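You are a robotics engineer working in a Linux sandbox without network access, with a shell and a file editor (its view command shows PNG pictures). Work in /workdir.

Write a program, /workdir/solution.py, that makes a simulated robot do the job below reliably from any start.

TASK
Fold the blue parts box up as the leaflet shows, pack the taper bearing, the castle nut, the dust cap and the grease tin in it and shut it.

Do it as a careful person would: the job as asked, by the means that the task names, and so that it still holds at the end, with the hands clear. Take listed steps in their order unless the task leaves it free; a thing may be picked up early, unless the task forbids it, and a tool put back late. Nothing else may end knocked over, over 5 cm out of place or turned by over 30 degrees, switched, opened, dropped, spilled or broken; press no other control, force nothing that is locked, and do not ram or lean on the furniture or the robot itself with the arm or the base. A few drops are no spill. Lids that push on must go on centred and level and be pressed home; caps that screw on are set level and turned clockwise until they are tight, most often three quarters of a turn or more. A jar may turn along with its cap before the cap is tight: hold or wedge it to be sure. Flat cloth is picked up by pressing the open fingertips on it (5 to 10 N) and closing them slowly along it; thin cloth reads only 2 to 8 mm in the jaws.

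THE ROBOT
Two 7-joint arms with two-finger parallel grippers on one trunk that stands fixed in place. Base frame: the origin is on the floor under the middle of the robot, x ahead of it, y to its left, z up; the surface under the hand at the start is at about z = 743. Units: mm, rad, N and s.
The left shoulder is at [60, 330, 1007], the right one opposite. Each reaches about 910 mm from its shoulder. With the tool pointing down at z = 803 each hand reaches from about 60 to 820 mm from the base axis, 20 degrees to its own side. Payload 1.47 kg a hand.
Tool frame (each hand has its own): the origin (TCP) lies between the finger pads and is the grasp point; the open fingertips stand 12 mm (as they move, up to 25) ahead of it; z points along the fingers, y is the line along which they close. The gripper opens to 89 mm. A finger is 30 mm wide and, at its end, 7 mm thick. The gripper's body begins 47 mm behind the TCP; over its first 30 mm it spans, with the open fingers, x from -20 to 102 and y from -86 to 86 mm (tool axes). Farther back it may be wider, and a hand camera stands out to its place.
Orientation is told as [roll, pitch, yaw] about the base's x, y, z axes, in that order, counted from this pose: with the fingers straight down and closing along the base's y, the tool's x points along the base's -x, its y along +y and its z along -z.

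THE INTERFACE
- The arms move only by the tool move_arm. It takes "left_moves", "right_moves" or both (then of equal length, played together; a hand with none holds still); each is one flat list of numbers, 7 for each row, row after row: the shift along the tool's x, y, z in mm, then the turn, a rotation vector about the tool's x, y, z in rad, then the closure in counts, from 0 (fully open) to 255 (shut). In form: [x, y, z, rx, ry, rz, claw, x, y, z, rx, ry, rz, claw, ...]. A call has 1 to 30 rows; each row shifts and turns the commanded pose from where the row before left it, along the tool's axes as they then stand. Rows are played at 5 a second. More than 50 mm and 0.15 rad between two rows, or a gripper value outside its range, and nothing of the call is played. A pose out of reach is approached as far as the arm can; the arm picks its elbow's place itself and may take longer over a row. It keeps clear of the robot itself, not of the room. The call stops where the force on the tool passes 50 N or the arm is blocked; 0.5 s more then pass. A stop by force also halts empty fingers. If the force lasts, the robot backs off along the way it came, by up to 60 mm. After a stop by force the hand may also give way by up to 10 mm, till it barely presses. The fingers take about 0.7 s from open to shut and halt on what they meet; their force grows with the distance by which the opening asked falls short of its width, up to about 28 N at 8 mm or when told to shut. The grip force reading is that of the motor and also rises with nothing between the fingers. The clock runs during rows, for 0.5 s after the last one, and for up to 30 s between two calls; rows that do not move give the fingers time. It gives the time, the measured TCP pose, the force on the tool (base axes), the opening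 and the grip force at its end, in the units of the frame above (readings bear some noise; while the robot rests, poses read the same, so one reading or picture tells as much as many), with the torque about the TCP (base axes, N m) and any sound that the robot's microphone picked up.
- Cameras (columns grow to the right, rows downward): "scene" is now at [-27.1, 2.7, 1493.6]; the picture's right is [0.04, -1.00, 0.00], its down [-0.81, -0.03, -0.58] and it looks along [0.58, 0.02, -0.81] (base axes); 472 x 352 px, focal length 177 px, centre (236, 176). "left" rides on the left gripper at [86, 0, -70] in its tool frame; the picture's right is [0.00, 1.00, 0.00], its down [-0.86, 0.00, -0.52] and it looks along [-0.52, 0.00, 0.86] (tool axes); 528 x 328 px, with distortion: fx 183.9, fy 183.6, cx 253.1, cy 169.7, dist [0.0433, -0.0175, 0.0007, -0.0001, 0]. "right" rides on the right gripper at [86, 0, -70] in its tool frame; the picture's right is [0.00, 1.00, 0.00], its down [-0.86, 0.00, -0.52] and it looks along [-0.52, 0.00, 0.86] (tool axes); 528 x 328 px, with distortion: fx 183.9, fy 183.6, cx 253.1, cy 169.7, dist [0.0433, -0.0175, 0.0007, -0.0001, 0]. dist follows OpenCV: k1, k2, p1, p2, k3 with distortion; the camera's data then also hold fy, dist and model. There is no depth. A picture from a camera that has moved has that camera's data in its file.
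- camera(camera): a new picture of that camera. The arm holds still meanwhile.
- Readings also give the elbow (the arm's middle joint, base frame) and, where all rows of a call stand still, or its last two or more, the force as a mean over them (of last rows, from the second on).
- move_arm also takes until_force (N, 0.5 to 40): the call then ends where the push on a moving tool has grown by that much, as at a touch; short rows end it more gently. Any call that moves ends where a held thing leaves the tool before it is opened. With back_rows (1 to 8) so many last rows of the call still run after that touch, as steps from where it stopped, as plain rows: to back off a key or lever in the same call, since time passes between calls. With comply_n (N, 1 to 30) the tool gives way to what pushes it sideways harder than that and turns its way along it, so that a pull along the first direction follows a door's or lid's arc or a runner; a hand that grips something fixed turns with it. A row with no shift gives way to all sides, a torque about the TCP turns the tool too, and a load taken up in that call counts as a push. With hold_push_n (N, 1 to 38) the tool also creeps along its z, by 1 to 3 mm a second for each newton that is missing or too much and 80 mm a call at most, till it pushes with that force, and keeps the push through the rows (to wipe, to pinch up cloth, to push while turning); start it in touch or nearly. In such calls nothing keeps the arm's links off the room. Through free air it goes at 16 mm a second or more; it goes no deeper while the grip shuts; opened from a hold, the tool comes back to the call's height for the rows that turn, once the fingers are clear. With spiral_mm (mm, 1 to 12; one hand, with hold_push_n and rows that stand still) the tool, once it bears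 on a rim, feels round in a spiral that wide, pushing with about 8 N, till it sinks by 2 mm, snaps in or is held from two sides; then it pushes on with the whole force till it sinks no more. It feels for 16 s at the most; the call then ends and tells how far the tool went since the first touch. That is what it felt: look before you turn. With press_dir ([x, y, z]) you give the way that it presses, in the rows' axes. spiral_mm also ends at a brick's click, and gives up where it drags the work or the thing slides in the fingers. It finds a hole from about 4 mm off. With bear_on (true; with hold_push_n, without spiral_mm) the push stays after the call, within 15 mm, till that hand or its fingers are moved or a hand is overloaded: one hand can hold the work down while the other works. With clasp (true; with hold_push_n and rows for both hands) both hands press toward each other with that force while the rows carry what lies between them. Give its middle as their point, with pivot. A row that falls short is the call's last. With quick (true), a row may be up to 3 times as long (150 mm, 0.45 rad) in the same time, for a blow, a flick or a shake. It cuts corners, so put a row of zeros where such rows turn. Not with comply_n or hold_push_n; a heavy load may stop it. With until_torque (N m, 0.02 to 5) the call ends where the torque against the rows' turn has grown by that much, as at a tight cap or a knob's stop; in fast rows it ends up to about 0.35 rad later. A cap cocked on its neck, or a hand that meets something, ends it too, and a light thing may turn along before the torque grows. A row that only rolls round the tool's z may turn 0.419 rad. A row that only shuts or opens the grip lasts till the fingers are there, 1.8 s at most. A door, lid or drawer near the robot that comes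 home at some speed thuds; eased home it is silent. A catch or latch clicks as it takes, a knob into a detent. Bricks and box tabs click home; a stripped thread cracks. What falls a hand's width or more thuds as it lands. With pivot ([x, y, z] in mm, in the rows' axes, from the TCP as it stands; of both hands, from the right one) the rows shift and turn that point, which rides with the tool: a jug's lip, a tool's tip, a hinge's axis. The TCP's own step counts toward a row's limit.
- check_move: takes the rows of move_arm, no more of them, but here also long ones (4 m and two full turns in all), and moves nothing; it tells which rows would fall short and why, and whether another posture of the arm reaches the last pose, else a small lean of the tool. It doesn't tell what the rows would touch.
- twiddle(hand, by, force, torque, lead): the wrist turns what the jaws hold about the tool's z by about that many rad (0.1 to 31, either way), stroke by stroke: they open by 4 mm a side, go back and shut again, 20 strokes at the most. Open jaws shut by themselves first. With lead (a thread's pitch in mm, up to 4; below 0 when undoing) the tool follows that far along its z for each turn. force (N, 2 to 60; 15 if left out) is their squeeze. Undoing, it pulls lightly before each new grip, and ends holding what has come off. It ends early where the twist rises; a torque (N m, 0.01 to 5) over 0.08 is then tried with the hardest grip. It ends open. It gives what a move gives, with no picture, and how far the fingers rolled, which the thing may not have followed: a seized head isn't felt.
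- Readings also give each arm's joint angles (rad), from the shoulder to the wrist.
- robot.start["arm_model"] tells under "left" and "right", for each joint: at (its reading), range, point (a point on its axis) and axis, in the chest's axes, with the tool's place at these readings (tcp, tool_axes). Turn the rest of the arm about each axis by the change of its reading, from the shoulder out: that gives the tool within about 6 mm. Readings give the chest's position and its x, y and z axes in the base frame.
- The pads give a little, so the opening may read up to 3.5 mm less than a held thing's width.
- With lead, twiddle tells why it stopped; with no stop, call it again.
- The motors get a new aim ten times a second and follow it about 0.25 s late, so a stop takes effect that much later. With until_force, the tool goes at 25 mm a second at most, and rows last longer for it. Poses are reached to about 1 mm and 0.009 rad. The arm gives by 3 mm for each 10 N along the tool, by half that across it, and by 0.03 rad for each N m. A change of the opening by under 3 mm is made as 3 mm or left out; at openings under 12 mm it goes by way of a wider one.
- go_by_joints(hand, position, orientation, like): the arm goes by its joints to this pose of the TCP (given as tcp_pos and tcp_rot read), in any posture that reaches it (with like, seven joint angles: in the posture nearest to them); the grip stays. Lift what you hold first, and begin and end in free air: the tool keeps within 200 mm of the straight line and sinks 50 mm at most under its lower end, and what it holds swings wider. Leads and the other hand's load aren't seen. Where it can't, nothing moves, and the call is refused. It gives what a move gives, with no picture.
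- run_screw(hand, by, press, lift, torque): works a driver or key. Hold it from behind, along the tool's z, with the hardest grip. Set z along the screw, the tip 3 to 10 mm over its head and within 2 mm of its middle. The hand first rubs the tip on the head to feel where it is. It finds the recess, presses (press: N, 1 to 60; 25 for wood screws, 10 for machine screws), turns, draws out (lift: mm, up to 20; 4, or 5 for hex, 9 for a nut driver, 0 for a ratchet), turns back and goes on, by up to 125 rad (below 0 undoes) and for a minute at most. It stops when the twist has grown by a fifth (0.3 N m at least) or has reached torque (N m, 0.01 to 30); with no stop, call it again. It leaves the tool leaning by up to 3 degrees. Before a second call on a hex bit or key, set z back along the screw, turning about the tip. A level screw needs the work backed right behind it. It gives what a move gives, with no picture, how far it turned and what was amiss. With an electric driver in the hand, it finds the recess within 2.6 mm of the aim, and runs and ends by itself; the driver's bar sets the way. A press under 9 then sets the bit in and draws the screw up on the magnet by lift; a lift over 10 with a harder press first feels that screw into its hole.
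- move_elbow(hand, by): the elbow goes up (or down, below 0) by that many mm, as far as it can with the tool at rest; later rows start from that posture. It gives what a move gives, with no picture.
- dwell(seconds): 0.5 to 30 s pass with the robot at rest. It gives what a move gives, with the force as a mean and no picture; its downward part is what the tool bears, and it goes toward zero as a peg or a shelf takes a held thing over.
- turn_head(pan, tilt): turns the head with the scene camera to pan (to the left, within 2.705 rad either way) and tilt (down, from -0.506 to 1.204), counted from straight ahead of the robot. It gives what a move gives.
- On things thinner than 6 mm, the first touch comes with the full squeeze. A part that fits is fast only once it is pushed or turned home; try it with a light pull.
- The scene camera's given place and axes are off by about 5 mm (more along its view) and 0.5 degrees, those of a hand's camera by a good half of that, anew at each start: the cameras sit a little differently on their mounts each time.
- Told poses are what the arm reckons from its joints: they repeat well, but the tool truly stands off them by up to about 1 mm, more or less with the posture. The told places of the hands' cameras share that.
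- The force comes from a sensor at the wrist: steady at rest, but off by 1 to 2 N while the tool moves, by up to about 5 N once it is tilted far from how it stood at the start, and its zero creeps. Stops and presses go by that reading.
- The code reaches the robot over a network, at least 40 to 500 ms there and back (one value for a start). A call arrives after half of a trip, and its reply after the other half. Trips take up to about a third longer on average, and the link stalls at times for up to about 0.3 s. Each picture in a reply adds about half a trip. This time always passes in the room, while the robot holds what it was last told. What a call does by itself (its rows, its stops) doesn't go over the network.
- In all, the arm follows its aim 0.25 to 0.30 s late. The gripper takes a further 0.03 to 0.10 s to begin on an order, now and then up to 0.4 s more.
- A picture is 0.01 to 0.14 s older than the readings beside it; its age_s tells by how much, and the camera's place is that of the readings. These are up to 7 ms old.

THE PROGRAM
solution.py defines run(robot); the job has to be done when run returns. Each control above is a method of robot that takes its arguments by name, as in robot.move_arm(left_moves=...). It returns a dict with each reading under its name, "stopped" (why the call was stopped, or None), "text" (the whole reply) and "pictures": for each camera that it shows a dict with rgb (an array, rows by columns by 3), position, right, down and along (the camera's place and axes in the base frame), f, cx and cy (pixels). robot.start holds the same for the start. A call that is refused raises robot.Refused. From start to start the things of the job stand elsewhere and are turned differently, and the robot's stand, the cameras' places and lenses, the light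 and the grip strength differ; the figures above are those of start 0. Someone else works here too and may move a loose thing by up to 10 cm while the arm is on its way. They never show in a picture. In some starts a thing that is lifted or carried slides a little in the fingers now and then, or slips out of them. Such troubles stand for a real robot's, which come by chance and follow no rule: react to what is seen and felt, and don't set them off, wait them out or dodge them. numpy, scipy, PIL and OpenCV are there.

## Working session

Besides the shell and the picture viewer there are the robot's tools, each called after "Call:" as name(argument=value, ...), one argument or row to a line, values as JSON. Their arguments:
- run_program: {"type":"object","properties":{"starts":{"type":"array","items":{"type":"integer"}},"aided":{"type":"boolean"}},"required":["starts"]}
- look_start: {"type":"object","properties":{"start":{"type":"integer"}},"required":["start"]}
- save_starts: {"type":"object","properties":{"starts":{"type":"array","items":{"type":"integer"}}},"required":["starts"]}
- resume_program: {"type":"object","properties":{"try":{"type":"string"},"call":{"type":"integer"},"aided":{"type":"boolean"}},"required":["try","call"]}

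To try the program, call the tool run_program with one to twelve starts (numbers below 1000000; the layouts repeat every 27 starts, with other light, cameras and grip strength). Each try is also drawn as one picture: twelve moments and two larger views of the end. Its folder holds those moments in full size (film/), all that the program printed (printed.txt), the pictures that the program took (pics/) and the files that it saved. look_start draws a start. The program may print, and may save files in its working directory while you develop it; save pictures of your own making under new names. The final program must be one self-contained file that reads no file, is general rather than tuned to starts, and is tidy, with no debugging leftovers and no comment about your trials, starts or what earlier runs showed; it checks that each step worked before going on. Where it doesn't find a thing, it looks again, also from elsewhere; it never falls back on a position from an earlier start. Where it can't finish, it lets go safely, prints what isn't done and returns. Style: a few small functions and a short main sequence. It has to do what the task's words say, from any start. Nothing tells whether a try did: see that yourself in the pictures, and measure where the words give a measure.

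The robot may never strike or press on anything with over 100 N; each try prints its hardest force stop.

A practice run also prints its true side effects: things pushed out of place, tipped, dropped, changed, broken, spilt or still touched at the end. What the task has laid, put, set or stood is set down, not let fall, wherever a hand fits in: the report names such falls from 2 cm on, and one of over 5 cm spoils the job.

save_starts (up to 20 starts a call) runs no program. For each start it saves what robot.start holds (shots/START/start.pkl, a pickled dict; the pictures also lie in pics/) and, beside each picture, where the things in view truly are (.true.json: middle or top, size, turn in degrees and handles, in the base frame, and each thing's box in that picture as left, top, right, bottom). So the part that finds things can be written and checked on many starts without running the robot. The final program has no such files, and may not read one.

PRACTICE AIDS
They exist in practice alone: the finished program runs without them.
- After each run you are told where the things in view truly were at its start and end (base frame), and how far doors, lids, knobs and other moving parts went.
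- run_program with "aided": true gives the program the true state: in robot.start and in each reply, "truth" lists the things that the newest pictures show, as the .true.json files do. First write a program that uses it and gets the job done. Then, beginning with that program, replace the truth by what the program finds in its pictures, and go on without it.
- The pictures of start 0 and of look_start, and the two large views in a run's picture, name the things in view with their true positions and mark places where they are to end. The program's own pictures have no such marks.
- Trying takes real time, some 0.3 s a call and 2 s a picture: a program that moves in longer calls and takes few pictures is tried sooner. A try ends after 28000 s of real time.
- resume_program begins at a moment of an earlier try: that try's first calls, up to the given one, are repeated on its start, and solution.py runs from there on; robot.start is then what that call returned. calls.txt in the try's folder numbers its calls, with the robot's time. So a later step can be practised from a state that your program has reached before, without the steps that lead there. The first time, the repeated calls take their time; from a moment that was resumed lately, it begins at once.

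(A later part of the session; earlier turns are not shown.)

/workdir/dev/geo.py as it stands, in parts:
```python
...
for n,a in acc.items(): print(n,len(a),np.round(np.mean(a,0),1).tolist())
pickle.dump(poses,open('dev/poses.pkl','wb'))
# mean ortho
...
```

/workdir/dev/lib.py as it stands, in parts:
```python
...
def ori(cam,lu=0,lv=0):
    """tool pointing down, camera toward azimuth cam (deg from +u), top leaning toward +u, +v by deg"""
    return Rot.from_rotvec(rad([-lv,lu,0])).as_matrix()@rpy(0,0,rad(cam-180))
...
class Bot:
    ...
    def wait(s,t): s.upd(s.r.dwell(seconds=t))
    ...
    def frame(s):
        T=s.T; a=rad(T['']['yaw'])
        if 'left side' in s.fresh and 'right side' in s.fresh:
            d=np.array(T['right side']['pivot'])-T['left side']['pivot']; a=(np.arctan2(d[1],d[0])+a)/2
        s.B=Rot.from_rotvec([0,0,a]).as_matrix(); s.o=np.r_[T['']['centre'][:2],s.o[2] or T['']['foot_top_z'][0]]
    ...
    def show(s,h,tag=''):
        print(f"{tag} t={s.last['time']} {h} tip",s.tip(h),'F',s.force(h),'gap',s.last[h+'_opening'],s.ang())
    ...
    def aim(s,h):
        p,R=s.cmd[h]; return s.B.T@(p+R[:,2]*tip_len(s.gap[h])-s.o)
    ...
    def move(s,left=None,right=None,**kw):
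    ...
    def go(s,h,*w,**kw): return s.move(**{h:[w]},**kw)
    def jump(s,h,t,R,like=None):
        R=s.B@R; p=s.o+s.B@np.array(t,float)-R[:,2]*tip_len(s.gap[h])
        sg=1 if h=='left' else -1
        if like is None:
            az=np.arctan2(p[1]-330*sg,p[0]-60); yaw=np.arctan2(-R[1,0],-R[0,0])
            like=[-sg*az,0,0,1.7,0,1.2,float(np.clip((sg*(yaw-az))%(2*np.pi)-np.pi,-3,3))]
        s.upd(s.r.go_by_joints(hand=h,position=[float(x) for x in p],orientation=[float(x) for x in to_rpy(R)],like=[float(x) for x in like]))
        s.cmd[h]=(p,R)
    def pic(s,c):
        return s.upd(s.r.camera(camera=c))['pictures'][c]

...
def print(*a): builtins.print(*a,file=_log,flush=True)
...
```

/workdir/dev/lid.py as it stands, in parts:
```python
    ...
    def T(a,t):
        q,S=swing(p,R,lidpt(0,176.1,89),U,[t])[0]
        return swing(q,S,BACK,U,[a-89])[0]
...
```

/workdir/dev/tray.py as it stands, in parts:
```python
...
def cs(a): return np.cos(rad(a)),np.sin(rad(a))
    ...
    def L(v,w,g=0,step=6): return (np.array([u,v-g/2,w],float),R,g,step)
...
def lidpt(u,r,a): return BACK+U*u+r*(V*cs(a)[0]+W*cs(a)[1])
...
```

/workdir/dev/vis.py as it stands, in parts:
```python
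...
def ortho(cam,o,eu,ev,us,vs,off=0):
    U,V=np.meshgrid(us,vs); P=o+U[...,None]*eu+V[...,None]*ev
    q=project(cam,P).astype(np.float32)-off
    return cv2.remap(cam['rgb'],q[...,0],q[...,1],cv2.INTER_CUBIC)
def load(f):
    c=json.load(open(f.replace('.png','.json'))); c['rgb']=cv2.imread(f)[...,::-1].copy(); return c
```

```bash
cd /workdir; dev/LL | sed -E 's/ (LBE|RBE)=[-0-9.]+//g'; dev/M 9 1; tail -1 runs/037*/calls.txt
```

```text
runs/037_start6
tilted t=296.5 left tip [-63.  -72.5  10.9] F [-1.3  0.6  4.4] gap 9.6 BW=-0.8 box [-0.6 -4.1 22. ] -96 17
under t=300.3 right tip [130.7 135.   35.4] F [1.  0.  0.7] gap 87.9 box [-0.6 -4.1 22. ] -96 17
down t=303.4 right tip [130.1 117.2  60.4] F [ 2.4  0.8 -2.1] gap 87.9 RLW=9.2 box [-1.2  1.9  7. ] -95 3
 t=303.4 left tip [-61.7 -68.   11.9] F [-2.2 -1.1  4.2] gap 9.9 RLW=9.2 box [-1.2  1.9  7. ] -95 3
up t=306.8 right tip [129.8   7.6 131. ] F [1.1 2.3 0.3] gap 88.5 RLW=3.8 box [ 1.2 -1.9  2. ] -97 1
pinch t=312.5 right tip [123.2  73.8 131.3] F [0.8 0.2 0.9] gap 2.7 lid=5.0 RLW=-0.5 box [ 0.2 -2.   2. ] -96 0
top t=322.1 left tip [-55.1  73.2 165.9] F [0.5 1.7 0.2] gap 2.7 BW=82.1 lid=7.1 box [ 0.4 -4.   2. ] -96 1
turned t=329.4 right tip [ 96.4  52.  131.1] F [0.3 0.  1.9] gap 3.3 BW=82.0 lid=7.5 RLW=104.1 box [-0.5 -5.1  2. ] -96 0
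out t=334.1 right tip [128.2  27.7 182.7] F [ 1.  -0.1  0.8] gap 21.9 BW=81.3 lid=7.4 LF=0.4 RLW=58.5 box [-0.4 -6.1  2. ] -96 1
c0 t=339.6 right tip [ 80.9  61.7 128. ] F [ 2.4 -2.2  0.7] gap 31.2 BW=81.4 lid=7.8 RLW=124.0 box [-0.7 -3.1  2. ] -95 1
held t=347.3 right tip [ 78.9  66.2 128.4] F [-2.1 -0.2  0.7] gap 14.7 BW=81.7 lid=7.6 RLW=160.2 box [ 4.7 -6.5  2. ] -96 1
free t=350.0 right tip [135.5  49.1 147.9] F [1.  0.3 0.9] gap 51.9 BW=81.5 lid=7.5 RLW=93.8 box [ 0.5 -5.   2. ] -96 1
top t=359.7 right tip [ 55.4  72.9 165.7] F [0.3 1.  0.5] gap 3.3 BW=81.6 lid=7.3 LF=0.4 RLW=93.8 box [ 0.5 -5.   2. ] -96 1
took t=370.8 left tip [-123.7   73.   130.3] F [1.3 0.6 0.1] gap 2.7 BW=81.4 lid=7.1 LF=0.4 RLW=93.8 box [ 0.5 -5.   2. ] -96 1
turned t=378.2 left tip [-97.2  52.  131.1] F [ 0.7 -0.9  0.1] gap 3.3 BW=81.2 LLW=104.4 lid=7.7 RLW=93.8 box [ 0.4 -4.   3. ] -96 1
out t=383.5 left tip [-128.    28.1  182.7] F [0.4 1.4 0.1] gap 21.9 BW=81.2 LLW=58.5 lid=7.4 RLW=93.8 box [ 1.6 -5.9  2. ] -96 1
c0 t=388.9 left tip [-80.5  61.5 127.9] F [-0.   0.3  0.3] gap 31.2 BW=81.4 LLW=124.2 lid=7.7 RLW=93.8 box [ 1.4 -3.9  3. ] -96 1
held t=396.8 left tip [-76.7  66.9 128.2] F [3.7 1.5 0.7] gap 14.7 BW=81.2 LLW=160.4 lid=7.4 RLW=93.8 box [-2.4 -6.3  2. ] -96 1
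free t=399.6 left tip [-135.1   50.   147.9] F [1.8 3.  0.2] gap 51.6 BW=81.2 LLW=94.2 lid=7.4 RLW=93.8 box [ 0.6 -6.   2. ] -96 1
wall t=410.2 left tip [-68.9 -67.7  11.2] F [0.2 0.4 2.8] gap 9.6 BW=81.8 LLW=94.2 lid=7.1 RLW=93.8 box [-0.1  1.   2. ] -96 1
tuck t=414.5 right tip [ 44.6  74.6 189.5] F [0.4 0.1 0.4] gap 3.3 BW=84.3 LLW=94.2 lid=6.0 LF=-1.3 RLW=93.8 box [0. 0. 1.] -96 0
tuck t=422.6 right tip [ 45.3 175.4 143.7] F [1.1 1.6 3.1] gap 3.3 BW=46.5 LLW=94.2 lid=4.3 LF=88.6 RLW=93.8 box [ 0.1 -1.   1. ] -97 0
free t=427.2 right tip [ 45.1 169.3 206.5] F [0.9 0.1 0.6] gap 21.9 BW=42.9 lid=0.5 LF=49.1 RLW=93.8 box [0. 0. 1.] -96 0
picked grease tin t=439.3 right tip [237.8  31.5   4.7] F [ 0.7 -0.   0.5] gap 48.9 BW=42.8 LLW=94.2 lid=0.5 RLW=93.8 box [0. 0. 1.] -96 0
set t=445.1 right tip [44.8 28.4  5.4] F [ 0.8 -0.2  1.2] gap 48.9 BW=42.8 lid=0.5 RLW=93.8 box [0. 0. 1.] -96 0
picked dust cap t=453.2 right tip [213.7 -74.5   6.3] F [ 0.9 -0.   0.3] gap 50.4 BW=42.8 LLW=94.2 RLW=93.8 box [0. 0. 1.] -96 0
set t=458.8 right tip [ 45.6 -26.5   6.4] F [ 0.8 -0.   1. ] gap 50.4 BW=42.8 lid=0.5 RLW=93.8 box [0. 0. 1.] -96 0
picked castle nut t=465.3 left tip [-229.6    2.8    3.7] F [ 0.1 -0.3 -0.4] gap 30.0 BW=42.8 LLW=94.2 RLW=93.8 box [0. 0. 1.] -96 0
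set t=471.0 left tip [-44.7 -25.3   5.7] F [0.3 0.2 0.2] gap 30.0 BW=42.8 LLW=94.2 lid=0.5 box [0. 0. 1.] -96 0
picked taper bearing t=477.7 left tip [-184.8 -134.6    4.7] F [ 0.1  0.  -0.2] gap 51.6 BW=42.8 lid=0.5 RLW=93.8 box [0. 0. 1.] -96 0
set t=483.7 left tip [-45.3  24.3   6.1] F [0.2 0.  0. ] gap 51.6 BW=42.8 LLW=94.2 lid=0.5 box [0. 0. 1.] -96 0
 t=486.8 left tip [-196.4   23.7  155.7] F [0.2 0.4 0. ] gap 60.0 LLW=94.2 lid=0.5 RLW=93.8 box [0. 0. 1.] -96 0
227 486.9 s camera
```

View /workdir/dev/m.png

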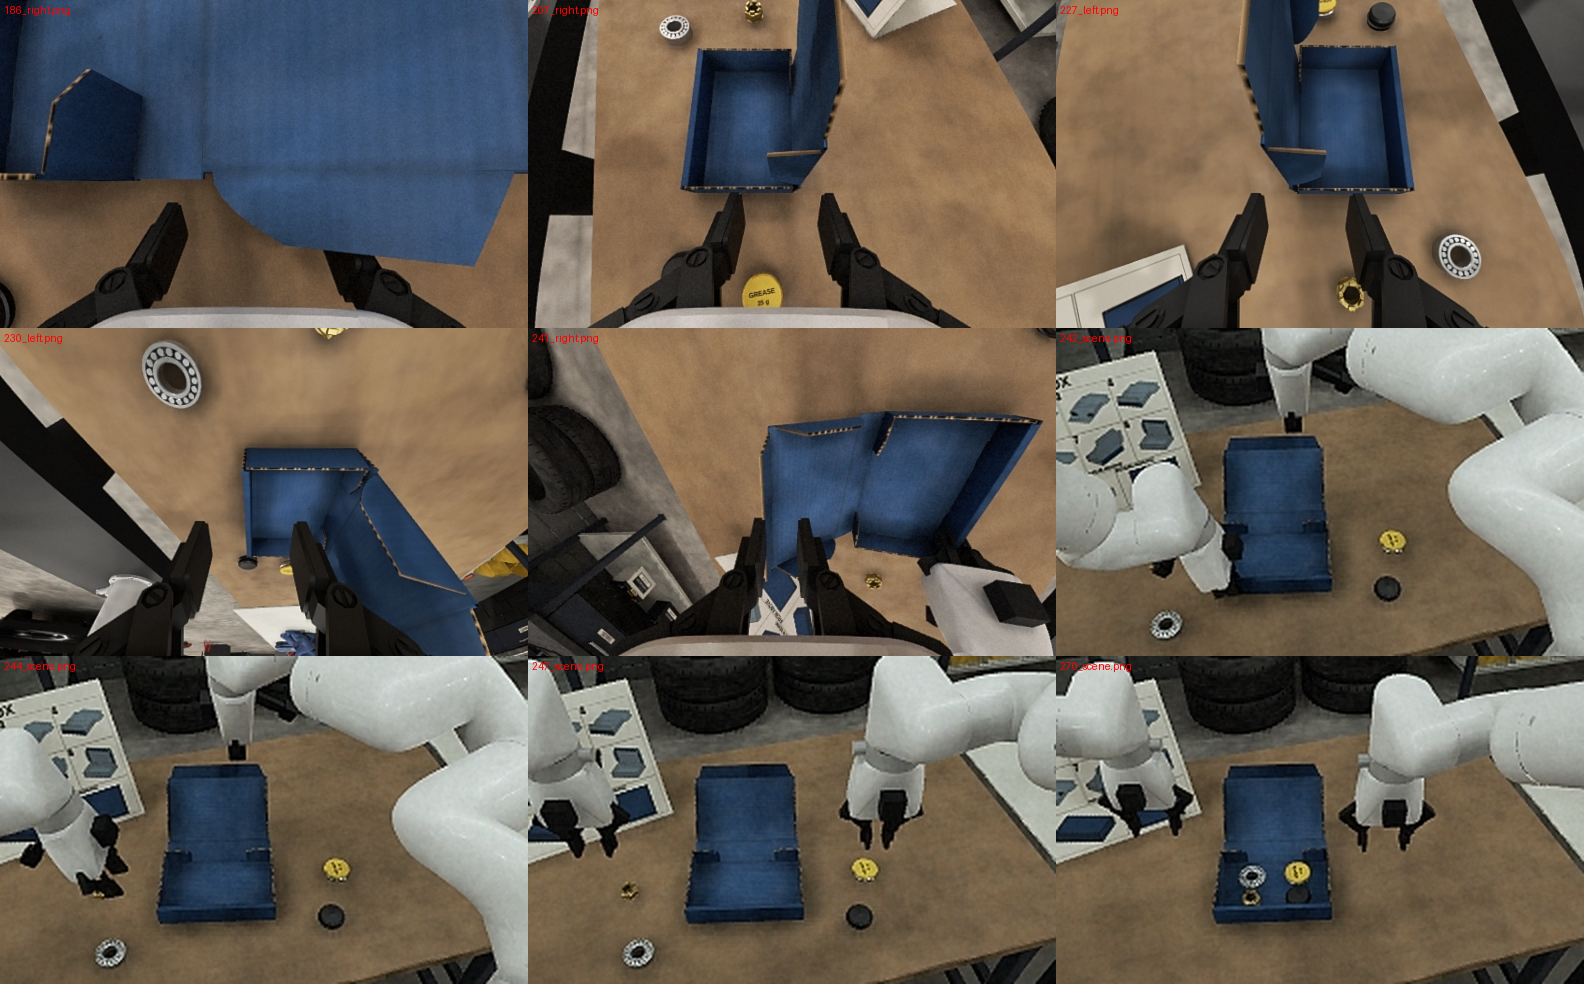

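```bash
cd /workdir; cat > dev/e16.py <<'EOF'
def run(robot):
    b=Bot(robot); b.frame(); h='right'; u=25
    b.gap['left']=0
    b.jump('left',[-60,-100,110],ori(180,-30,-15))
    b.move(left=[([-15,-92,34],None,0,12),([-15,-82,34],None,None,4)]); b.show('left','stop')
    HL=np.array([u,71.5,44.6])
    def on_lid(e,r): return HL+r*(W*cs(e)[1]-V*cs(e)[0])+1.5*(W*cs(e)[0]+V*cs(e)[1])
    def rear(p,lean,g=60,step=6):
        R=ori(0,0,-lean); return (p-g/2*(V*cs(lean)[0]+W*cs(lean)[1]),R,g,step)
    def two(p,q):
        d=p-np.array([u,*q]); return rear(p,np.degrees(np.arctan2(d[2],d[1])),np.linalg.norm(d),3)
    def A(a): return rear(lidpt(u,177.6,a)+V*2-W*13,3)
    p,R=A(43)[:2]; p=p+V*12
    b.jump(h,p+W*90,R)
    b.move(right=[(p+W*70,R,60),(p,None,None,12)])
    b.move(right=[A(a) for a in np.linspace(43,85,14)]); b.show(h,'85'); b.pic(h)
    r=lambda e:np.interp(e,[20,60,90],[104,100,118])
    for e0,e1 in ((90,70),(70,45),(45,32),(32,21)):
        b.move(right=[rear(on_lid(e,r(e)),0,66) for e in np.linspace(e0,e1,6)],until_force=15); b.show(h,f'e{e1}')
        if b.last['stopped']: return
        if e1==45: b.pic(h); b.go('left',[-150,-110,70])
    b.pic(h); b.frame()
    b.move(left=[([-160,100,70],ori(180,-30,8)),([-20,105,60],),([-15,100,22],None,None,10),([-15,84,22],None,None,4)]); b.show('left','back')
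    def tuck(k):
        e=21-2*k; t=49+42*k; c=HL+V*5*k+133*(W*cs(e)[1]-V*cs(e)[0]); c=c-26*(V*cs(t-e)[0]+W*cs(t-e)[1])+1.5*(W*cs(t-e)[0]-V*cs(t-e)[1])
        return two(on_lid(e,101)+V*5*k,c[1:]),c
    for k0,k1 in ((-.1,.4),(.4,.7),(.7,1)):
        b.move(right=[tuck(k)[0] for k in np.linspace(k0,k1,5)]); b.show(h,f'tuck {tuck(k1)[1]}')
    b.pic(h)
    c=tuck(1)[1]
    b.move(right=[two(on_lid(13.5,101)+V*5,(c[1],50))],until_force=10); b.show(h,'in'); b.pic(h)
    b.move(right=[rear(on_lid(13.5-3*k,101)+V*5,27*(1-k),42+28*k) for k in np.linspace(0,1,6)]); b.show(h,'opened')
    b.move(right=[rear(on_lid(-6,101)+V*5,0,70,3)],until_force=10); b.show(h,'down'); b.wait(10); b.show(h,'waited')
    p=b.aim(h)
    for k in (6,12,50):
        b.go(h,p+W*k,None,None,3); b.show(h,f'up {k}')
    b.go('left',[-100,120,120])
    for t in (5,10,30): b.wait(t); b.show(h,'end')
    b.pic(h); b.pic('scene')
EOF
cat dev/lib.py dev/tray.py dev/lid.py dev/e16.py > solution.py
```

```text
(no output)
```

Call:
resume_program(
  try="037_start6",
  call=227,
  aided=true,
)

```text
start 6: the program crashed; ended at 492 s after 3 calls; force stops 0; side effects: kit box front is still touched; picture: runs/038_start6/film.png
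truly, at the start (base frame, mm): blue parts box middle [552.0, 0.0, 750.0], turned -93.0 degrees; taper bearing middle [421.0, 198.0, 757.0], turned -180.0 degrees; blue parts box inside top [554.0, 0.0, 752.0], turned -93.0 degrees; castle nut middle [563.0, 228.0, 758.0], turned -102.0 degrees; dust cap middle [440.0, -204.0, 758.0], turned 78.0 degrees; grease tin middle [543.0, -240.0, 758.0], turned 5.0 degrees; blue parts box left front ear middle [463.0, 133.0, 750.0], turned to -0.0 degrees (shut 90.0, open 0.0); blue parts box left side middle [558.0, 128.0, 750.0], turned to 0.0 degrees (shut 90.0, open 0.0); blue parts box wall top middle [434.0, 6.0, 750.0], turned to -0.0 degrees (shut 90.0, open 0.0); blue parts box inner wall middle [409.0, 8.0, 750.0], turned to 0.0 degrees (shut 90.0, open 0.0); blue parts box front wall middle [459.0, 5.0, 750.0], turned to -0.0 degrees (shut 90.0, open 0.0); blue parts box left back ear middle [651.0, 124.0, 750.0], turned to 0.0 degrees (shut 90.0, open 0.0); blue parts box right front ear middle [450.0, -123.0, 750.0], turned to -0.0 degrees (shut 90.0, open 0.0); blue parts box right side middle [545.0, -128.0, 750.0], turned to 0.0 degrees (shut 90.0, open 0.0); blue parts box back wall middle [645.0, -4.0, 750.0], turned to -0.0 degrees (shut 90.0, open 0.0); blue parts box left lid wing middle [742.0, 109.0, 750.0], turned to 0.0 degrees (shut 90.0, open 0.0)
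truly, at the end (base frame, mm): blue parts box middle [537.0, -1.0, 750.0], turned -96.0 degrees; taper bearing middle [566.0, 42.0, 760.0], turned -179.0 degrees; blue parts box inside top [539.0, -1.0, 752.0], turned -96.0 degrees; castle nut middle [516.0, 46.0, 761.0], turned -96.0 degrees; dust cap middle [507.0, -43.0, 761.0], turned 77.0 degrees; grease tin middle [561.0, -48.0, 761.0], turned 5.0 degrees; blue parts box wall top middle [469.0, 7.0, 793.0], turned to 88.6 degrees (shut 90.0, open 0.0); blue parts box front wall middle [466.0, 7.0, 772.0], turned to 89.3 degrees (shut 90.0, open 0.0); blue parts box inner wall middle [473.0, 6.0, 772.0], turned to 90.4 degrees (shut 90.0, open 0.0); blue parts box left front ear middle [478.0, 86.0, 772.0], turned to 89.5 degrees (shut 90.0, open 0.0); blue parts box left side middle [549.0, 106.0, 772.0], turned to 89.2 degrees (shut 90.0, open 0.0); blue parts box right side middle [526.0, -106.0, 772.0], turned to 90.4 degrees (shut 90.0, open 0.0); blue parts box left back ear middle [616.0, 74.0, 772.0], turned to 85.1 degrees (shut 90.0, open 0.0); blue parts box back wall middle [624.0, -10.0, 765.0], turned to 42.5 degrees (shut 90.0, open 0.0); blue parts box right back ear middle [598.0, -89.0, 771.0], turned to 86.4 degrees (shut 90.0, open 0.0); blue parts box right lid wing middle [669.0, -116.0, 838.0], turned to 93.8 degrees (shut 90.0, open 0.0)
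truly, parts that move: blue parts box left front ear turns from 90 (shut) to 0 (open) degrees: -0 at the start, -0 to 90 on the way, 89.5 at the end; blue parts box left side turns from 90 (shut) to 0 (open) degrees: 0 at the start, 0 to 90.5 on the way, 89.2 at the end; blue parts box wall top turns from 90 (shut) to 0 (open) degrees: -0 at the start, -0 to 91.1 on the way, 88.6 at the end; blue parts box inner wall turns from 90 (shut) to 0 (open) degrees: 0 at the start, 0 to 91 on the way, 90.4 at the end; blue parts box front wall turns from 90 (shut) to 0 (open) degrees: -0 at the start, -0 to 90.6 on the way, 89.3 at the end; blue parts box left back ear turns from 90 (shut) to 0 (open) degrees: 0 at the start, 0 to 90 on the way, 85.1 at the end; blue parts box right front ear turns from 90 (shut) to 0 (open) degrees: -0 at the start, -0 to -0 on the way, -0 at the end; blue parts box right side turns from 90 (shut) to 0 (open) degrees: 0 at the start, 0 to 90.5 on the way, 90.4 at the end
Traceback (most recent call last):
  File "solution.py", line 268, in run
    b.jump(h,p+W*90,R)
    ~~~~~~^^^^^^^^^^^^
  File "solution.py", line 111, in jump
    s.upd(s.r.go_by_joints(hand=h,position=[float(x) for x in p],orientation=[float(x) for x in to_rpy(R)],like=[float(x) for x in like]))
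          ~~~~~~~~~~~~~~~~^^^^^^^^^^^^^^^^^^^^^^^^^^^^^^^^^^^^^^^^^^^^^^^^^^^^^^^^^^^^^^^^^^^^^^^^^^^^^^^^^^^^^^^^^^^^^^^^^^^^^^^^^^^^^^^
Refused: it found no way there; nothing moved
```

```bash
cd /workdir; dev/LL | sed -E 's/ (LBE|RBE)=[-0-9.]+//g'; dev/M 9 1; tail -1 runs/038*/calls.txt
```

```text
runs/038_start6
stop t=491.9 left tip [-14.7 -82.8  34.3] F [ 1.   1.5 -0.5] gap 0.0 BW=42.5 RLW=93.8 box [0.9 1.1 1. ] -96 0
229 491.9 s move_arm
```

View /workdir/dev/m.png

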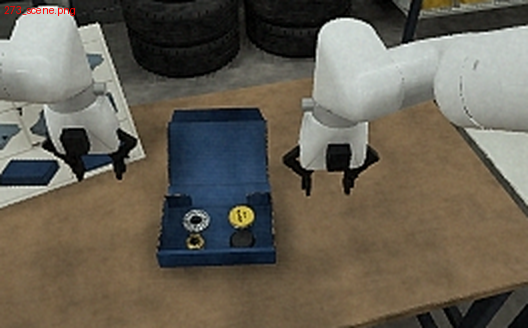

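```bash
cd /workdir; sed -i 's/+V\*2-W\*13,3)/+V*np.interp(a,[43,70],[12,2])-W*13,np.interp(a,[43,70],[12,3]))/; s/b.jump(h,p+W\*90,R)/b.jump(h,p+W*80-V*60,R)/; s/(p+W\*70,R,60)/(p+W*62-V*12,R,60)/' dev/e16.py; cat dev/lib.py dev/tray.py dev/lid.py dev/e16.py > solution.py
```

```text
(no output)
```

Call:
resume_program(
  try="037_start6",
  call=227,
  aided=true,
)

```text
start 6: the program ran to its end; ended at 595 s after 32 calls; force stops 0; side effects: none; picture: runs/039_start6/film.png
truly, at the start (base frame, mm): blue parts box middle [552.0, 0.0, 750.0], turned -93.0 degrees; taper bearing middle [421.0, 198.0, 757.0], turned -180.0 degrees; blue parts box inside top [554.0, 0.0, 752.0], turned -93.0 degrees; castle nut middle [563.0, 228.0, 758.0], turned -102.0 degrees; dust cap middle [440.0, -204.0, 758.0], turned 78.0 degrees; grease tin middle [543.0, -240.0, 758.0], turned 5.0 degrees; blue parts box left front ear middle [463.0, 133.0, 750.0], turned to -0.0 degrees (shut 90.0, open 0.0); blue parts box left side middle [558.0, 128.0, 750.0], turned to 0.0 degrees (shut 90.0, open 0.0); blue parts box wall top middle [434.0, 6.0, 750.0], turned to -0.0 degrees (shut 90.0, open 0.0); blue parts box inner wall middle [409.0, 8.0, 750.0], turned to 0.0 degrees (shut 90.0, open 0.0); blue parts box front wall middle [459.0, 5.0, 750.0], turned to -0.0 degrees (shut 90.0, open 0.0); blue parts box left back ear middle [651.0, 124.0, 750.0], turned to 0.0 degrees (shut 90.0, open 0.0); blue parts box right front ear middle [450.0, -123.0, 750.0], turned to -0.0 degrees (shut 90.0, open 0.0); blue parts box right side middle [545.0, -128.0, 750.0], turned to 0.0 degrees (shut 90.0, open 0.0); blue parts box back wall middle [645.0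, -4.0, 750.0], turned to -0.0 degrees (shut 90.0, open 0.0); blue parts box left lid wing middle [742.0, 109.0, 750.0], turned to 0.0 degrees (shut 90.0, open 0.0)
truly, at the end (base frame, mm): blue parts box middle [531.0, 0.0, 750.0], turned -96.0 degrees; taper bearing middle [560.0, 42.0, 760.0], turned -179.0 degrees; blue parts box inside top [533.0, 0.0, 752.0], turned -96.0 degrees; castle nut middle [510.0, 47.0, 761.0], turned -96.0 degrees; dust cap middle [500.0, -43.0, 761.0], turned 77.0 degrees; grease tin middle [555.0, -48.0, 761.0], turned 5.0 degrees; blue parts box wall top middle [463.0, 7.0, 793.0], turned to 88.6 degrees (shut 90.0, open 0.0); blue parts box inner wall middle [467.0, 7.0, 772.0], turned to 90.5 degrees (shut 90.0, open 0.0); blue parts box front wall middle [460.0, 8.0, 772.0], turned to 89.3 degrees (shut 90.0, open 0.0); blue parts box lid flap middle [471.0, 6.0, 769.0], turned to 83.8 degrees (shut 90.0, open 0.0); blue parts box lid middle [538.0, -1.0, 790.0], turned to 95.6 degrees (shut 90.0, open 0.0); blue parts box right lid wing middle [525.0, -101.0, 774.0], turned to 92.6 degrees (shut 90.0, open 0.0); blue parts box right side middle [520.0, -106.0, 772.0], turned to 90.4 degrees (shut 90.0, open 0.0); blue parts box left back ear middle [608.0, 74.0, 772.0], turned to 89.3 degrees (shut 90.0, open 0.0); blue parts box back wall middle [603.0, -8.0, 772.0], turned to 87.3 degrees (shut 90.0, open 0.0); blue parts box right back ear middle [590.0, -89.0, 771.0], turned to 89.4 degrees (shut 90.0, open 0.0)
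truly, parts that move: blue parts box left front ear turns from 90 (shut) to 0 (open) degrees: -0 at the start, -0 to -0 on the way, -0 at the end; blue parts box left side turns from 90 (shut) to 0 (open) degrees: 0 at the start, 0 to 89.2 on the way, 89.2 at the end; blue parts box wall top turns from 90 (shut) to 0 (open) degrees: -0 at the start, -0 to 88.6 on the way, 88.6 at the end; blue parts box inner wall turns from 90 (shut) to 0 (open) degrees: 0 at the start, 0 to 90.5 on the way, 90.5 at the end; blue parts box front wall turns from 90 (shut) to 0 (open) degrees: -0 at the start, -0 to 89.3 on the way, 89.3 at the end; blue parts box left back ear turns from 90 (shut) to 0 (open) degrees: 0 at the start, 0 to 90 on the way, 89.3 at the end; blue parts box right front ear turns from 90 (shut) to 0 (open) degrees: -0 at the start, -0 to 89.6 on the way, 89.5 at the end; blue parts box right side turns from 90 (shut) to 0 (open) degrees: 0 at the start, 0 to 90.4 on the way, 90.4 at the end
```

```bash
cd /workdir; dev/LL | sed -E 's/ (LBE|RBE)=[-0-9.]+//g'; dev/M 9 1; tail -1 runs/039*/calls.txt
```

```text
runs/039_start6
stop t=491.9 left tip [-14.7 -82.8  34.3] F [ 1.   1.5 -0.5] gap 0.0 BW=42.5 lid=0.4 RLW=93.8 box [0.9 1.1 1. ] -96 0
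85 t=503.3 right tip [ 24.7  58.8 163.4] F [1.  0.9 1.1] gap 59.1 BW=81.7 LLW=94.2 lid=5.3 LF=49.1 RLW=93.8 box [0.9 1.1 1. ] -96 0
e70 t=506.8 right tip [ 25.2   3.6 145.8] F [1.  1.4 2.3] gap 66.3 BW=90.6 LLW=94.2 lid=19.3 LF=49.1 RLW=93.8 box [0.9 1.1 1. ] -96 0
e45 t=509.6 right tip [ 24.7 -32.7 117.9] F [1.3 2.  1.2] gap 66.3 LLW=94.2 lid=44.3 LF=49.1 RLW=93.8 box [0.9 1.1 1. ] -96 0
e32 t=512.8 right tip [ 24.9 -48.1 100.7] F [1.3 1.  1.7] gap 66.3 BW=90.6 LLW=94.2 lid=56.9 LF=49.1 RLW=93.8 box [1.  0.1 1. ] -97 0
e21 t=514.7 right tip [ 24.7 -58.2  84. ] F [1.1 1.3 1.5] gap 66.3 BW=90.6 LLW=94.2 lid=67.8 LF=49.1 RLW=93.8 box [1.  0.1 1. ] -97 0
back t=519.0 left tip [-15.   83.6  22.3] F [ 1.   3.5 -0.3] gap 0.0 BW=90.6 LLW=94.2 lid=67.7 LF=49.1 RLW=93.8 box [ 0.2 -2.   1. ] -96 0
tuck [ 25.  -70.6  73. ] t=521.0 right tip [ 24.8 -46.7  77.3] F [ 1.  -2.2  2. ] gap 51.3 BW=89.3 LLW=94.2 lid=70.8 LF=65.3 RLW=93.8 box [ 0.2 -2.   1. ] -96 0
tuck [ 25.  -65.   67.8] t=523.1 right tip [ 24.5 -44.3  74.4] F [ 1.5 -3.2  2. ] gap 46.5 BW=87.8 LLW=94.2 lid=72.9 LF=78.8 RLW=93.8 box [-0.8 -2.1  1. ] -96 0
tuck [ 25.  -58.7  63.6] t=524.7 right tip [ 24.7 -41.1  71.7] F [ 2.4 -4.   2.4] gap 44.4 BW=86.7 LLW=94.2 lid=75.0 LF=89.6 RLW=93.8 box [-0.8 -2.1  1. ] -96 0
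in t=526.2 right tip [ 25.2 -42.4  60. ] F [ 2.  -4.2  1.5] gap 42.0 BW=86.2 lid=81.1 LF=94.6 RLW=93.8 box [-0.8 -2.1  1. ] -96 0
opened t=528.1 right tip [ 25.  -57.2  66.2] F [0.8 1.  2. ] gap 70.5 BW=85.8 lid=81.8 LF=90.6 RLW=93.7 box [-0.4 -5.1  1. ] -96 0
down t=530.6 right tip [ 24.9 -57.5  40.3] F [2.3 1.2 6.7] gap 71.1 BW=87.3 lid=95.6 LF=83.9 RLW=92.6 box [-0.4 -5.1  1. ] -96 0
waited t=541.2 right tip [ 25.  -57.3  40.1] F [1.3 1.3 6.7] gap 71.1 BW=87.3 lid=95.6 LF=83.9 RLW=92.6 box [-0.4 -5.1  1. ] -96 0
up 6 t=542.2 right tip [ 25.1 -60.   42. ] F [ 1.  -0.7  2.3] gap 69.9 BW=87.3 lid=95.6 LF=83.8 RLW=92.6 box [-0.4 -5.1  1. ] -96 0
up 12 t=543.4 right tip [ 25.8 -59.4  47.7] F [ 1.1 -0.1  0.6] gap 69.9 BW=87.3 lid=95.6 LF=83.8 RLW=92.6 box [-0.4 -5.1  1. ] -96 0
up 50 t=546.6 right tip [ 25.3 -59.7  86.1] F [ 0.9 -0.2  0.4] gap 69.9 BW=87.3 LLW=92.9 lid=95.6 LF=83.8 box [-0.4 -5.1  1. ] -96 0
end t=553.6 right tip [ 25.4 -59.8  85.7] F [ 1.  -0.2  0.5] gap 69.9 BW=87.3 lid=95.6 LF=83.8 RLW=92.6 box [-0.4 -5.1  1. ] -96 0
end t=564.2 right tip [ 25.4 -59.8  85.7] F [ 0.8 -0.3  0.6] gap 69.9 BW=87.3 lid=95.6 LF=83.8 RLW=92.6 box [-0.4 -5.1  1. ] -96 0
end t=594.7 right tip [ 25.4 -59.8  85.7] F [ 0.8 -0.5  0.5] gap 69.9 BW=87.3 lid=95.6 LF=83.8 RLW=92.6 box [-0.4 -5.1  1. ] -96 0
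259 594.9 s camera
```

View /workdir/dev/m.png

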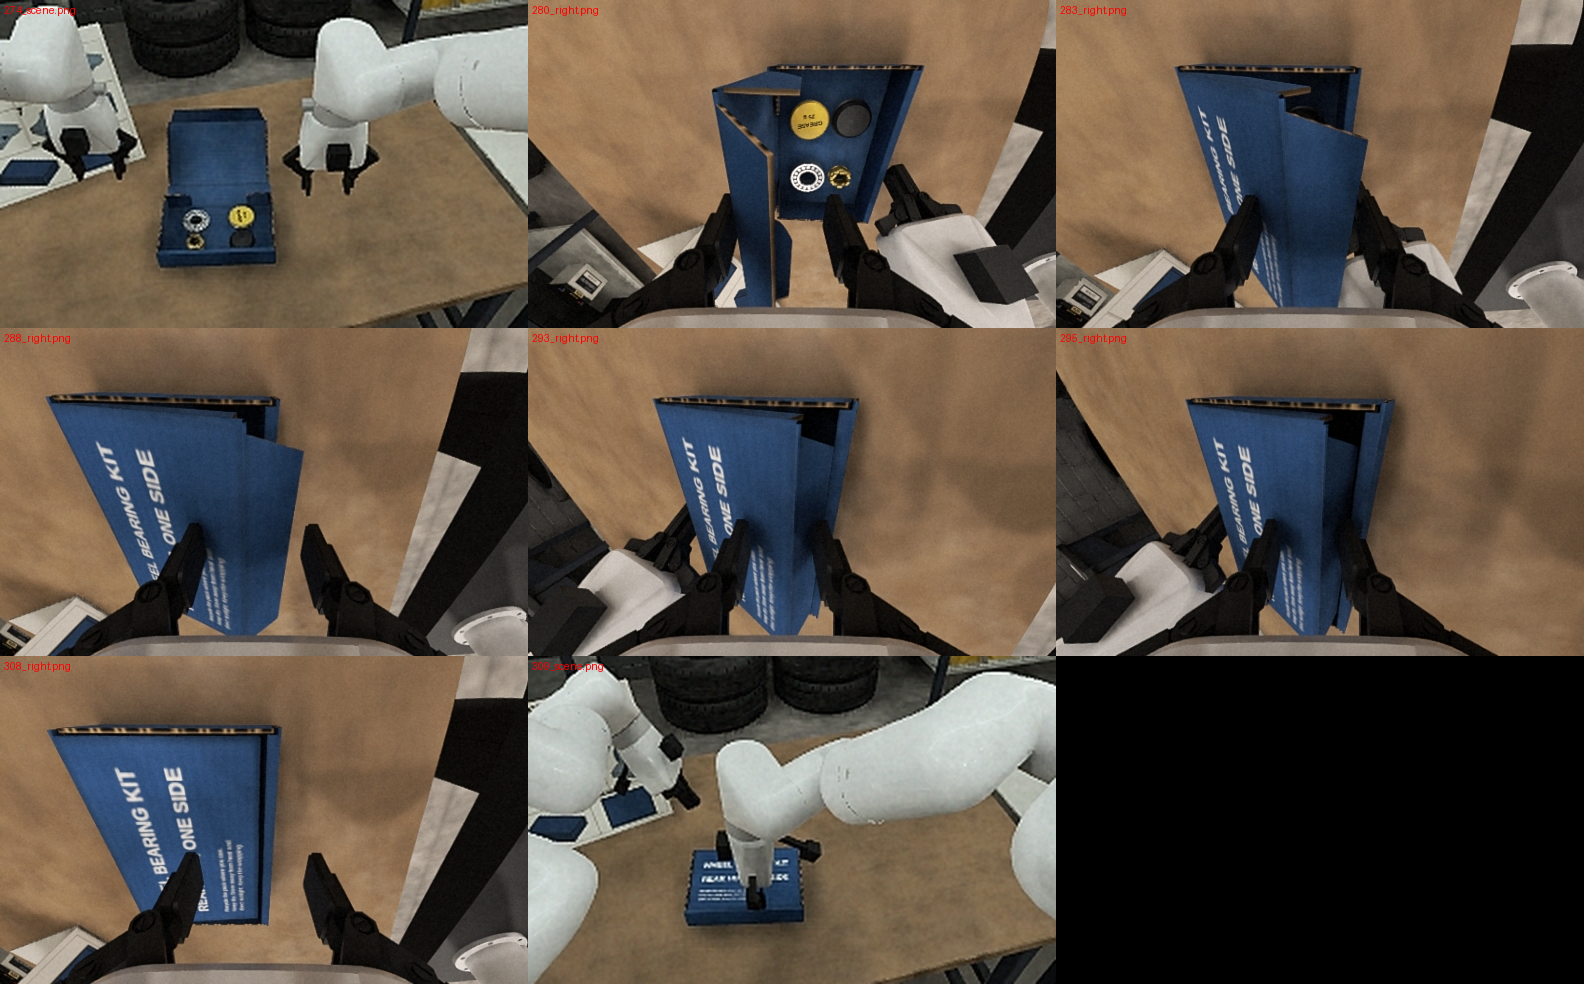

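```bash
cd /workdir; cat dev/vis.py; cat dev/kin.py; python3 - <<'EOF'
import pickle
s=pickle.load(open('shots/6/start.pkl','rb'))
print(s.keys())
print({k:(v if k!='rgb' else v.shape) for k,v in s['pictures']['scene'].items()})
print({k:(v if k!='rgb' else v.shape) for k,v in s['pictures']['left'].items()})
print(s['arm_model'])
for i in range(27):
    s=pickle.load(open(f'shots/{i}/start.pkl','rb')); print(i,s['left_tcp_pos'],s['right_tcp_pos'],s.get('head pan, tilt'),round(s['pictures']['scene']['f']),s['pictures']['scene']['rgb'].shape,round(s['pictures']['left']['f']),s['pictures']['left']['rgb'].shape)
EOF
```

```text
import numpy as np, cv2, pickle, json
def project(cam,P):
    d=np.asarray(P,float)-np.asarray(cam['position'])
    z=d@np.asarray(cam['along']); x=d@np.asarray(cam['right'])/z; y=d@np.asarray(cam['down'])/z
    if 'dist' in cam:
        k1,k2,p1,p2,k3=cam['dist']; r2=np.minimum(x*x+y*y,4); k=1+k1*r2+k2*r2**2+k3*r2**3
        x,y=x*k+2*p1*x*y+p2*(r2+2*x*x), y*k+p1*(r2+2*y*y)+2*p2*x*y
    u=cam['cx']+cam['f']*x; v=cam['cy']+cam.get('fy',cam['f'])*y
    return np.stack([np.where(z>1,u,-1e4),np.where(z>1,v,-1e4)],-1)
def ortho(cam,o,eu,ev,us,vs,off=0):
    U,V=np.meshgrid(us,vs); P=o+U[...,None]*eu+V[...,None]*ev
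    q=project(cam,P).astype(np.float32)-off
    return cv2.remap(cam['rgb'],q[...,0],q[...,1],cv2.INTER_CUBIC)
def load(f):
    c=json.load(open(f.replace('.png','.json'))); c['rgb']=cv2.imread(f)[...,::-1].copy(); return c
import numpy as np, pickle, glob
from scipy.spatial.transform import Rotation as Rot
from scipy.optimize import nnls
np.set_printoptions(precision=3,suppress=True,linewidth=200)
S=pickle.load(open('/workdir/shots/6/start.pkl','rb'))
def fk(h,q):
    m=S['arm_model'][h]; R=np.eye(3); t=np.array(S['chest position']); P=[];A=[]
    for p,a,d in zip(np.array(m['point']),np.array(m['axis']),np.array(q)-m['at']):
        P.append(R@p+t); A.append(R@a); R=R@Rot.from_rotvec(a*d).as_matrix(); t=P[-1]-R@p
    tcp=R@m['tcp']+t; P=np.array(P);A=np.array(A)
    return tcp,R@np.array(m['tool_axes']).T,np.vstack([np.cross(A,tcp-P).T,A.T]),P
def data():
    for f in sorted(glob.glob('/workdir/runs/*/dat.pkl')):
        f=open(f,'rb')
        while True:
            try: yield pickle.load(f)
            except EOFError: break
if __name__=='__main__':
    for h in('left','right'):
        t,R,J,P=fk(h,np.zeros(7)); print(t,R,P,J[3:].T,sep='\n')
    A=[];y=[];Fs=[]
    for h,(pc,Rc),(p,R),q,F,T in data():
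        if np.linalg.norm(F)<2: continue
        t,Rf,J,_=fk(h,q); tau=J.T@np.r_[np.array(F)/1000,T]
        W=np.array([1,1,1,200,200,200])
        A.append(J*tau*W[:,None]); y.append(np.r_[p-pc,Rot.from_matrix(R@Rc.T).as_rotvec()]*W); Fs.append(F)
    c,_=nnls(np.vstack(A),np.concatenate(y)); print(c*1000,len(A))
    print(np.std([a@c-b for a,b in zip(A,y)],0))
    for a,b,F in list(zip(A,y,Fs))[::6]: print(F,(a@c).round(1),b.round(1))
dict_keys(['stopped', 'text', 'time', 'left_tcp_pos', 'left_tcp_rot', 'left_ft_force', 'left_ft_torque', 'left_opening', 'left_grip_force', 'left_joint angles', 'left_elbow', 'right_tcp_pos', 'right_tcp_rot', 'right_ft_force', 'right_ft_torque', 'right_opening', 'right_grip_force', 'right_joint angles', 'right_elbow', 'chest position', 'chest axes', 'head pan, tilt', 'pictures', 'arm_model'])
{'position': array([ -20.6,  -11.3, 1503.7]), 'right': array([-0.1374, -0.9905,  0.    ]), 'down': array([-0.7239,  0.1004, -0.6826]), 'along': array([ 0.6761, -0.0938, -0.7308]), 'f': 234.5, 'cx': 236.0, 'cy': 176.0, 'age_s': 0.137, 'rgb': (352, 472, 3)}
{'position': array([ 350.3,  152.7, 1057.9]), 'right': array([ 0.0013,  1.    , -0.0011]), 'down': array([ 8.571e-01, -5.000e-04,  5.150e-01]), 'along': array([ 0.515 , -0.0016, -0.8571]), 'f': 183.9, 'cx': 253.1, 'cy': 169.7, 'fy': 183.6, 'dist': array([ 0.0433, -0.0175,  0.0007, -0.0001,  0.    ]), 'model': 'radial', 'age_s': 0.12, 'rgb': (328, 528, 3)}
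{'left': {'at': [0.83758, -0.20176, -0.37141, 2.18288, -0.07662, 1.14878, -2.63737], 'range': [[-3.05433, 3.05433], [-2.02458, 2.05949], [-3.05433, 3.05433], [-0.05236, 3.15905], [-3.05433, 3.05433], [-1.65806, 3.10669], [-3.05433, 3.05433]], 'point': [[60.0, 330.0, 0.0], [60.0, 330.0, 0.0], [20.7, 373.6, 287.1], [66.9, 350.8, 296.9], [370.9, 189.5, 226.8], [370.9, 189.5, 226.8], [437.2, 152.5, 129.8]], 'axis': [[0.0, 0.0, -1.0], [0.743, 0.6693, 0.0], [0.1341, -0.1489, -0.9797], [0.4544, 0.8878, -0.0727], [-0.7978, 0.4419, 0.4101], [0.4834, 0.8754, -0.0029], [0.002, 0.0022, 1.0]], 'slides': [False, False, False, False, False, False, False], 'tcp': [436.9, 152.2, -20.0], 'tool_axes': [[-1.0, 0.0002, 0.002], [0.0002, 1.0, -0.0022], [-0.002, -0.0022, -1.0]]}, 'right': {'at': [1.14302, -0.36198, -0.62361, 2.01795, -0.20996, 1.42332, -2.55865], 'range': [[-3.05433, 3.05433], [-2.02458, 2.05949], [-3.05433, 3.05433], [-0.05236, 3.15905], [-3.05433, 3.05433], [-1.65806, 3.10669], [-3.05433, 3.05433]], 'point': [[60.0, -330.0, 0.0], [60.0, -330.0, 0.0], [17.0, -424.4, 274.0], [61.4, -400.9, 289.1], [362.6, -222.1, 314.4], [362.6, -222.1, 314.4], [426.2, -180.2, 217.5]], 'axis': [[0.0, 0.0, 1.0], [-0.9099, 0.4148, 0.0], [-0.1469, -0.3223, 0.9352], [-0.5121, 0.8336, 0.2068], [0.8266, 0.5438, -0.1452], [-0.5496, 0.8355, 0.0006], [0.0011, 0.0014, -1.0]], 'slides': [False, False, False, False, False, False, False], 'tcp': [426.4, -180.0, 67.7], 'tool_axes': [[-1.0, 0.001, -0.0011], [0.001, 1.0, 0.0014], [0.0011, 0.0014, -1.0]]}}
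0 [400.2, 232.1, 1083.1] [462.0, -207.1, 996.4] [0.037, 0.948] 177 (352, 472, 3) 184 (328, 528, 3)
1 [470.3, 456.1, 1026.5] [456.2, -76.1, 990.1] [0.157, 0.843] 199 (352, 472, 3) 184 (328, 528, 3)
2 [443.4, 132.5, 1002.7] [423.1, -188.1, 1066.1] [-0.133, 0.89] 183 (352, 472, 3) 184 (328, 528, 3)
3 [461.6, 30.9, 982.5] [382.4, -314.3, 1071.6] [-0.286, 0.934] 232 (352, 472, 3) 184 (328, 528, 3)
4 [403.6, 226.9, 1060.8] [450.3, -106.8, 1042.7] [0.094, 0.895] 211 (352, 472, 3) 184 (328, 528, 3)
5 [452.5, 202.5, 1049.6] [577.0, -249.7, 991.6] [-0.094, 0.778] 245 (352, 472, 3) 184 (328, 528, 3)
6 [437.0, 152.0, 987.0] [426.4, -180.1, 1074.6] [-0.138, 0.82] 234 (352, 472, 3) 184 (328, 528, 3)
7 [442.4, 136.1, 1064.2] [372.6, -274.2, 1078.0] [-0.068, 0.923] 231 (352, 472, 3) 184 (328, 528, 3)
8 [437.2, 151.5, 1067.9] [438.5, -147.9, 1015.9] [-0.061, 0.925] 242 (352, 472, 3) 184 (328, 528, 3)
9 [537.1, 333.2, 993.1] [385.7, -68.1, 1067.5] [0.141, 0.955] 240 (352, 472, 3) 184 (328, 528, 3)
10 [420.9, 192.3, 1081.1] [427.7, -177.3, 1018.4] [0.028, 0.96] 227 (352, 472, 3) 184 (328, 528, 3)
11 [417.2, 268.8, 1011.0] [488.2, -618.5, 982.3] [0.29, 0.974] 209 (352, 472, 3) 184 (328, 528, 3)
12 [459.5, 50.2, 990.1] [377.0, -378.8, 1065.5] [-0.616, 0.956] 179 (352, 472, 3) 184 (328, 528, 3)
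13 [365.9, 139.6, 1081.8] [441.8, -137.4, 1046.4] [-0.042, 1.0] 177 (352, 472, 3) 184 (328, 528, 3)
14 [362.0, 148.9, 1090.9] [474.6, -273.4, 1015.9] [-0.113, 0.89] 217 (352, 472, 3) 184 (328, 528, 3)
15 [437.9, 254.7, 986.5] [376.8, -107.3, 1074.4] [0.07, 0.925] 232 (352, 472, 3) 184 (328, 528, 3)
16 [485.6, 104.5, 1006.0] [551.3, -372.1, 974.9] [-0.113, 0.899] 223 (352, 472, 3) 184 (328, 528, 3)
17 [459.8, 52.9, 1016.4] [432.3, -313.6, 1009.9] [-0.096, 0.909] 184 (352, 472, 3) 184 (328, 528, 3)
18 [431.2, 168.2, 1036.4] [592.3, -287.1, 1000.4] [0.002, 0.883] 197 (352, 472, 3) 184 (328, 528, 3)
19 [491.1, 404.2, 1026.2] [462.4, 13.2, 1046.8] [0.302, 0.916] 213 (352, 472, 3) 184 (328, 528, 3)
20 [461.7, 24.3, 990.5] [466.6, -399.3, 1012.9] [-0.133, 0.894] 209 (352, 472, 3) 184 (328, 528, 3)
21 [394.8, 242.1, 1077.8] [446.9, -119.5, 1049.3] [0.075, 0.927] 192 (352, 472, 3) 184 (328, 528, 3)
22 [462.2, 22.0, 1012.0] [414.1, -318.7, 1051.0] [-0.316, 0.953] 188 (352, 472, 3) 184 (328, 528, 3)
23 [444.0, 296.9, 1001.1] [442.4, -136.3, 1059.4] [0.096, 0.967] 223 (352, 472, 3) 184 (328, 528, 3)
24 [486.1, 112.1, 1015.1] [374.4, -271.8, 1074.8] [-0.021, 0.717] 212 (352, 472, 3) 184 (328, 528, 3)
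25 [519.8, 750.0, 975.4] [429.9, -170.5, 1055.8] [0.014, 0.869] 215 (352, 472, 3) 184 (328, 528, 3)
26 [455.2, 83.4, 1016.5] [468.7, -438.2, 986.4] [-0.11, 0.995] 208 (352, 472, 3) 184 (328, 528, 3)
```

```bash
cd /workdir; cat > dev/lay.py <<'EOF'
import sys; sys.path.insert(0,'dev')
from vis import *
import glob
poses=pickle.load(open('dev/poses.pkl','rb'))
tiles=[]; L={}
for i in range(27):
    s=pickle.load(open(f'shots/{i}/start.pkl','rb')); T={}
    for f in glob.glob(f'shots/{i}/pics/*.true.json'):
        for t in json.load(open(f))['things']: T[t['name']]=t
    o,u,v=poses[i]; z=o[2]
    L[i]={n:t for n,t in T.items() if 'blue' not in n}
    print(i,[(n,t['centre'][:2],t['yaw'],t['size']) for n,t in L[i].items() if n not in('taper bearing','castle nut','dust cap','grease tin')],len(L[i]))
    k=4.5
    im=ortho(s['pictures']['scene'],np.array([0,0,z]),np.array([0,-1.,0]),np.array([1.,0,0]),np.arange(-900,900,k),np.arange(1400,0,-k))
    px=lambda p:(int((900-p[1])/k),int((1400-p[0])/k))
    for n,t in L[i].items():
        a=np.radians(t['yaw']); e=np.array([np.cos(a),np.sin(a)]); f=np.array([-e[1],e[0]]); c=np.array(t['centre'][:2])
        cv2.polylines(im,[np.array([px(c+e*t['size'][0]/2*x+f*t['size'][1]/2*y) for x,y in((1,1),(1,-1),(-1,-1),(-1,1))])],True,(255,0,0))
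    half=[(103,-166),(106,-124),(150,-124),(150,119),(105,120),(138,170),(138,227),(102,242),(85,286)]
    cv2.polylines(im,[np.array([px(o+u*a+v*b) for a,b in half+[(-a,b) for a,b in half[::-1]]])],True,(0,255,0))
    for y in(330,-330): cv2.circle(im,px((60,y)),int(725/k),(255,255,0))
    cv2.putText(im,str(i),(5,20),0,.7,(255,255,255),2); tiles.append(im)
pickle.dump(L,open('dev/things.pkl','wb'))
tiles+=[tiles[0]*0]*5
for k in range(2):
    cv2.imwrite(f'dev/lay{k}.png',np.vstack([np.hstack(tiles[k*16+r*4:k*16+r*4+4]) for r in range(4-k)])[...,::-1])
EOF
python3 dev/lay.py
```

```text
0 [] 4
1 [('leaflet', [767.0, 584.0], -78.0, [420.0, 193.0, 265.0])] 5
2 [] 4
3 [] 4
4 [] 4
5 [] 4
6 [] 4
7 [] 4
8 [] 4
9 [('leaflet', [893.0, 371.0], -94.0, [420.0, 193.0, 265.0])] 5
10 [] 4
11 [] 4
12 [] 4
13 [] 4
14 [] 4
15 [] 4
16 [] 4
17 [] 4
18 [] 4
19 [] 4
20 [] 4
21 [] 4
22 [] 4
23 [] 4
24 [] 4
25 [] 4
26 [] 4
```

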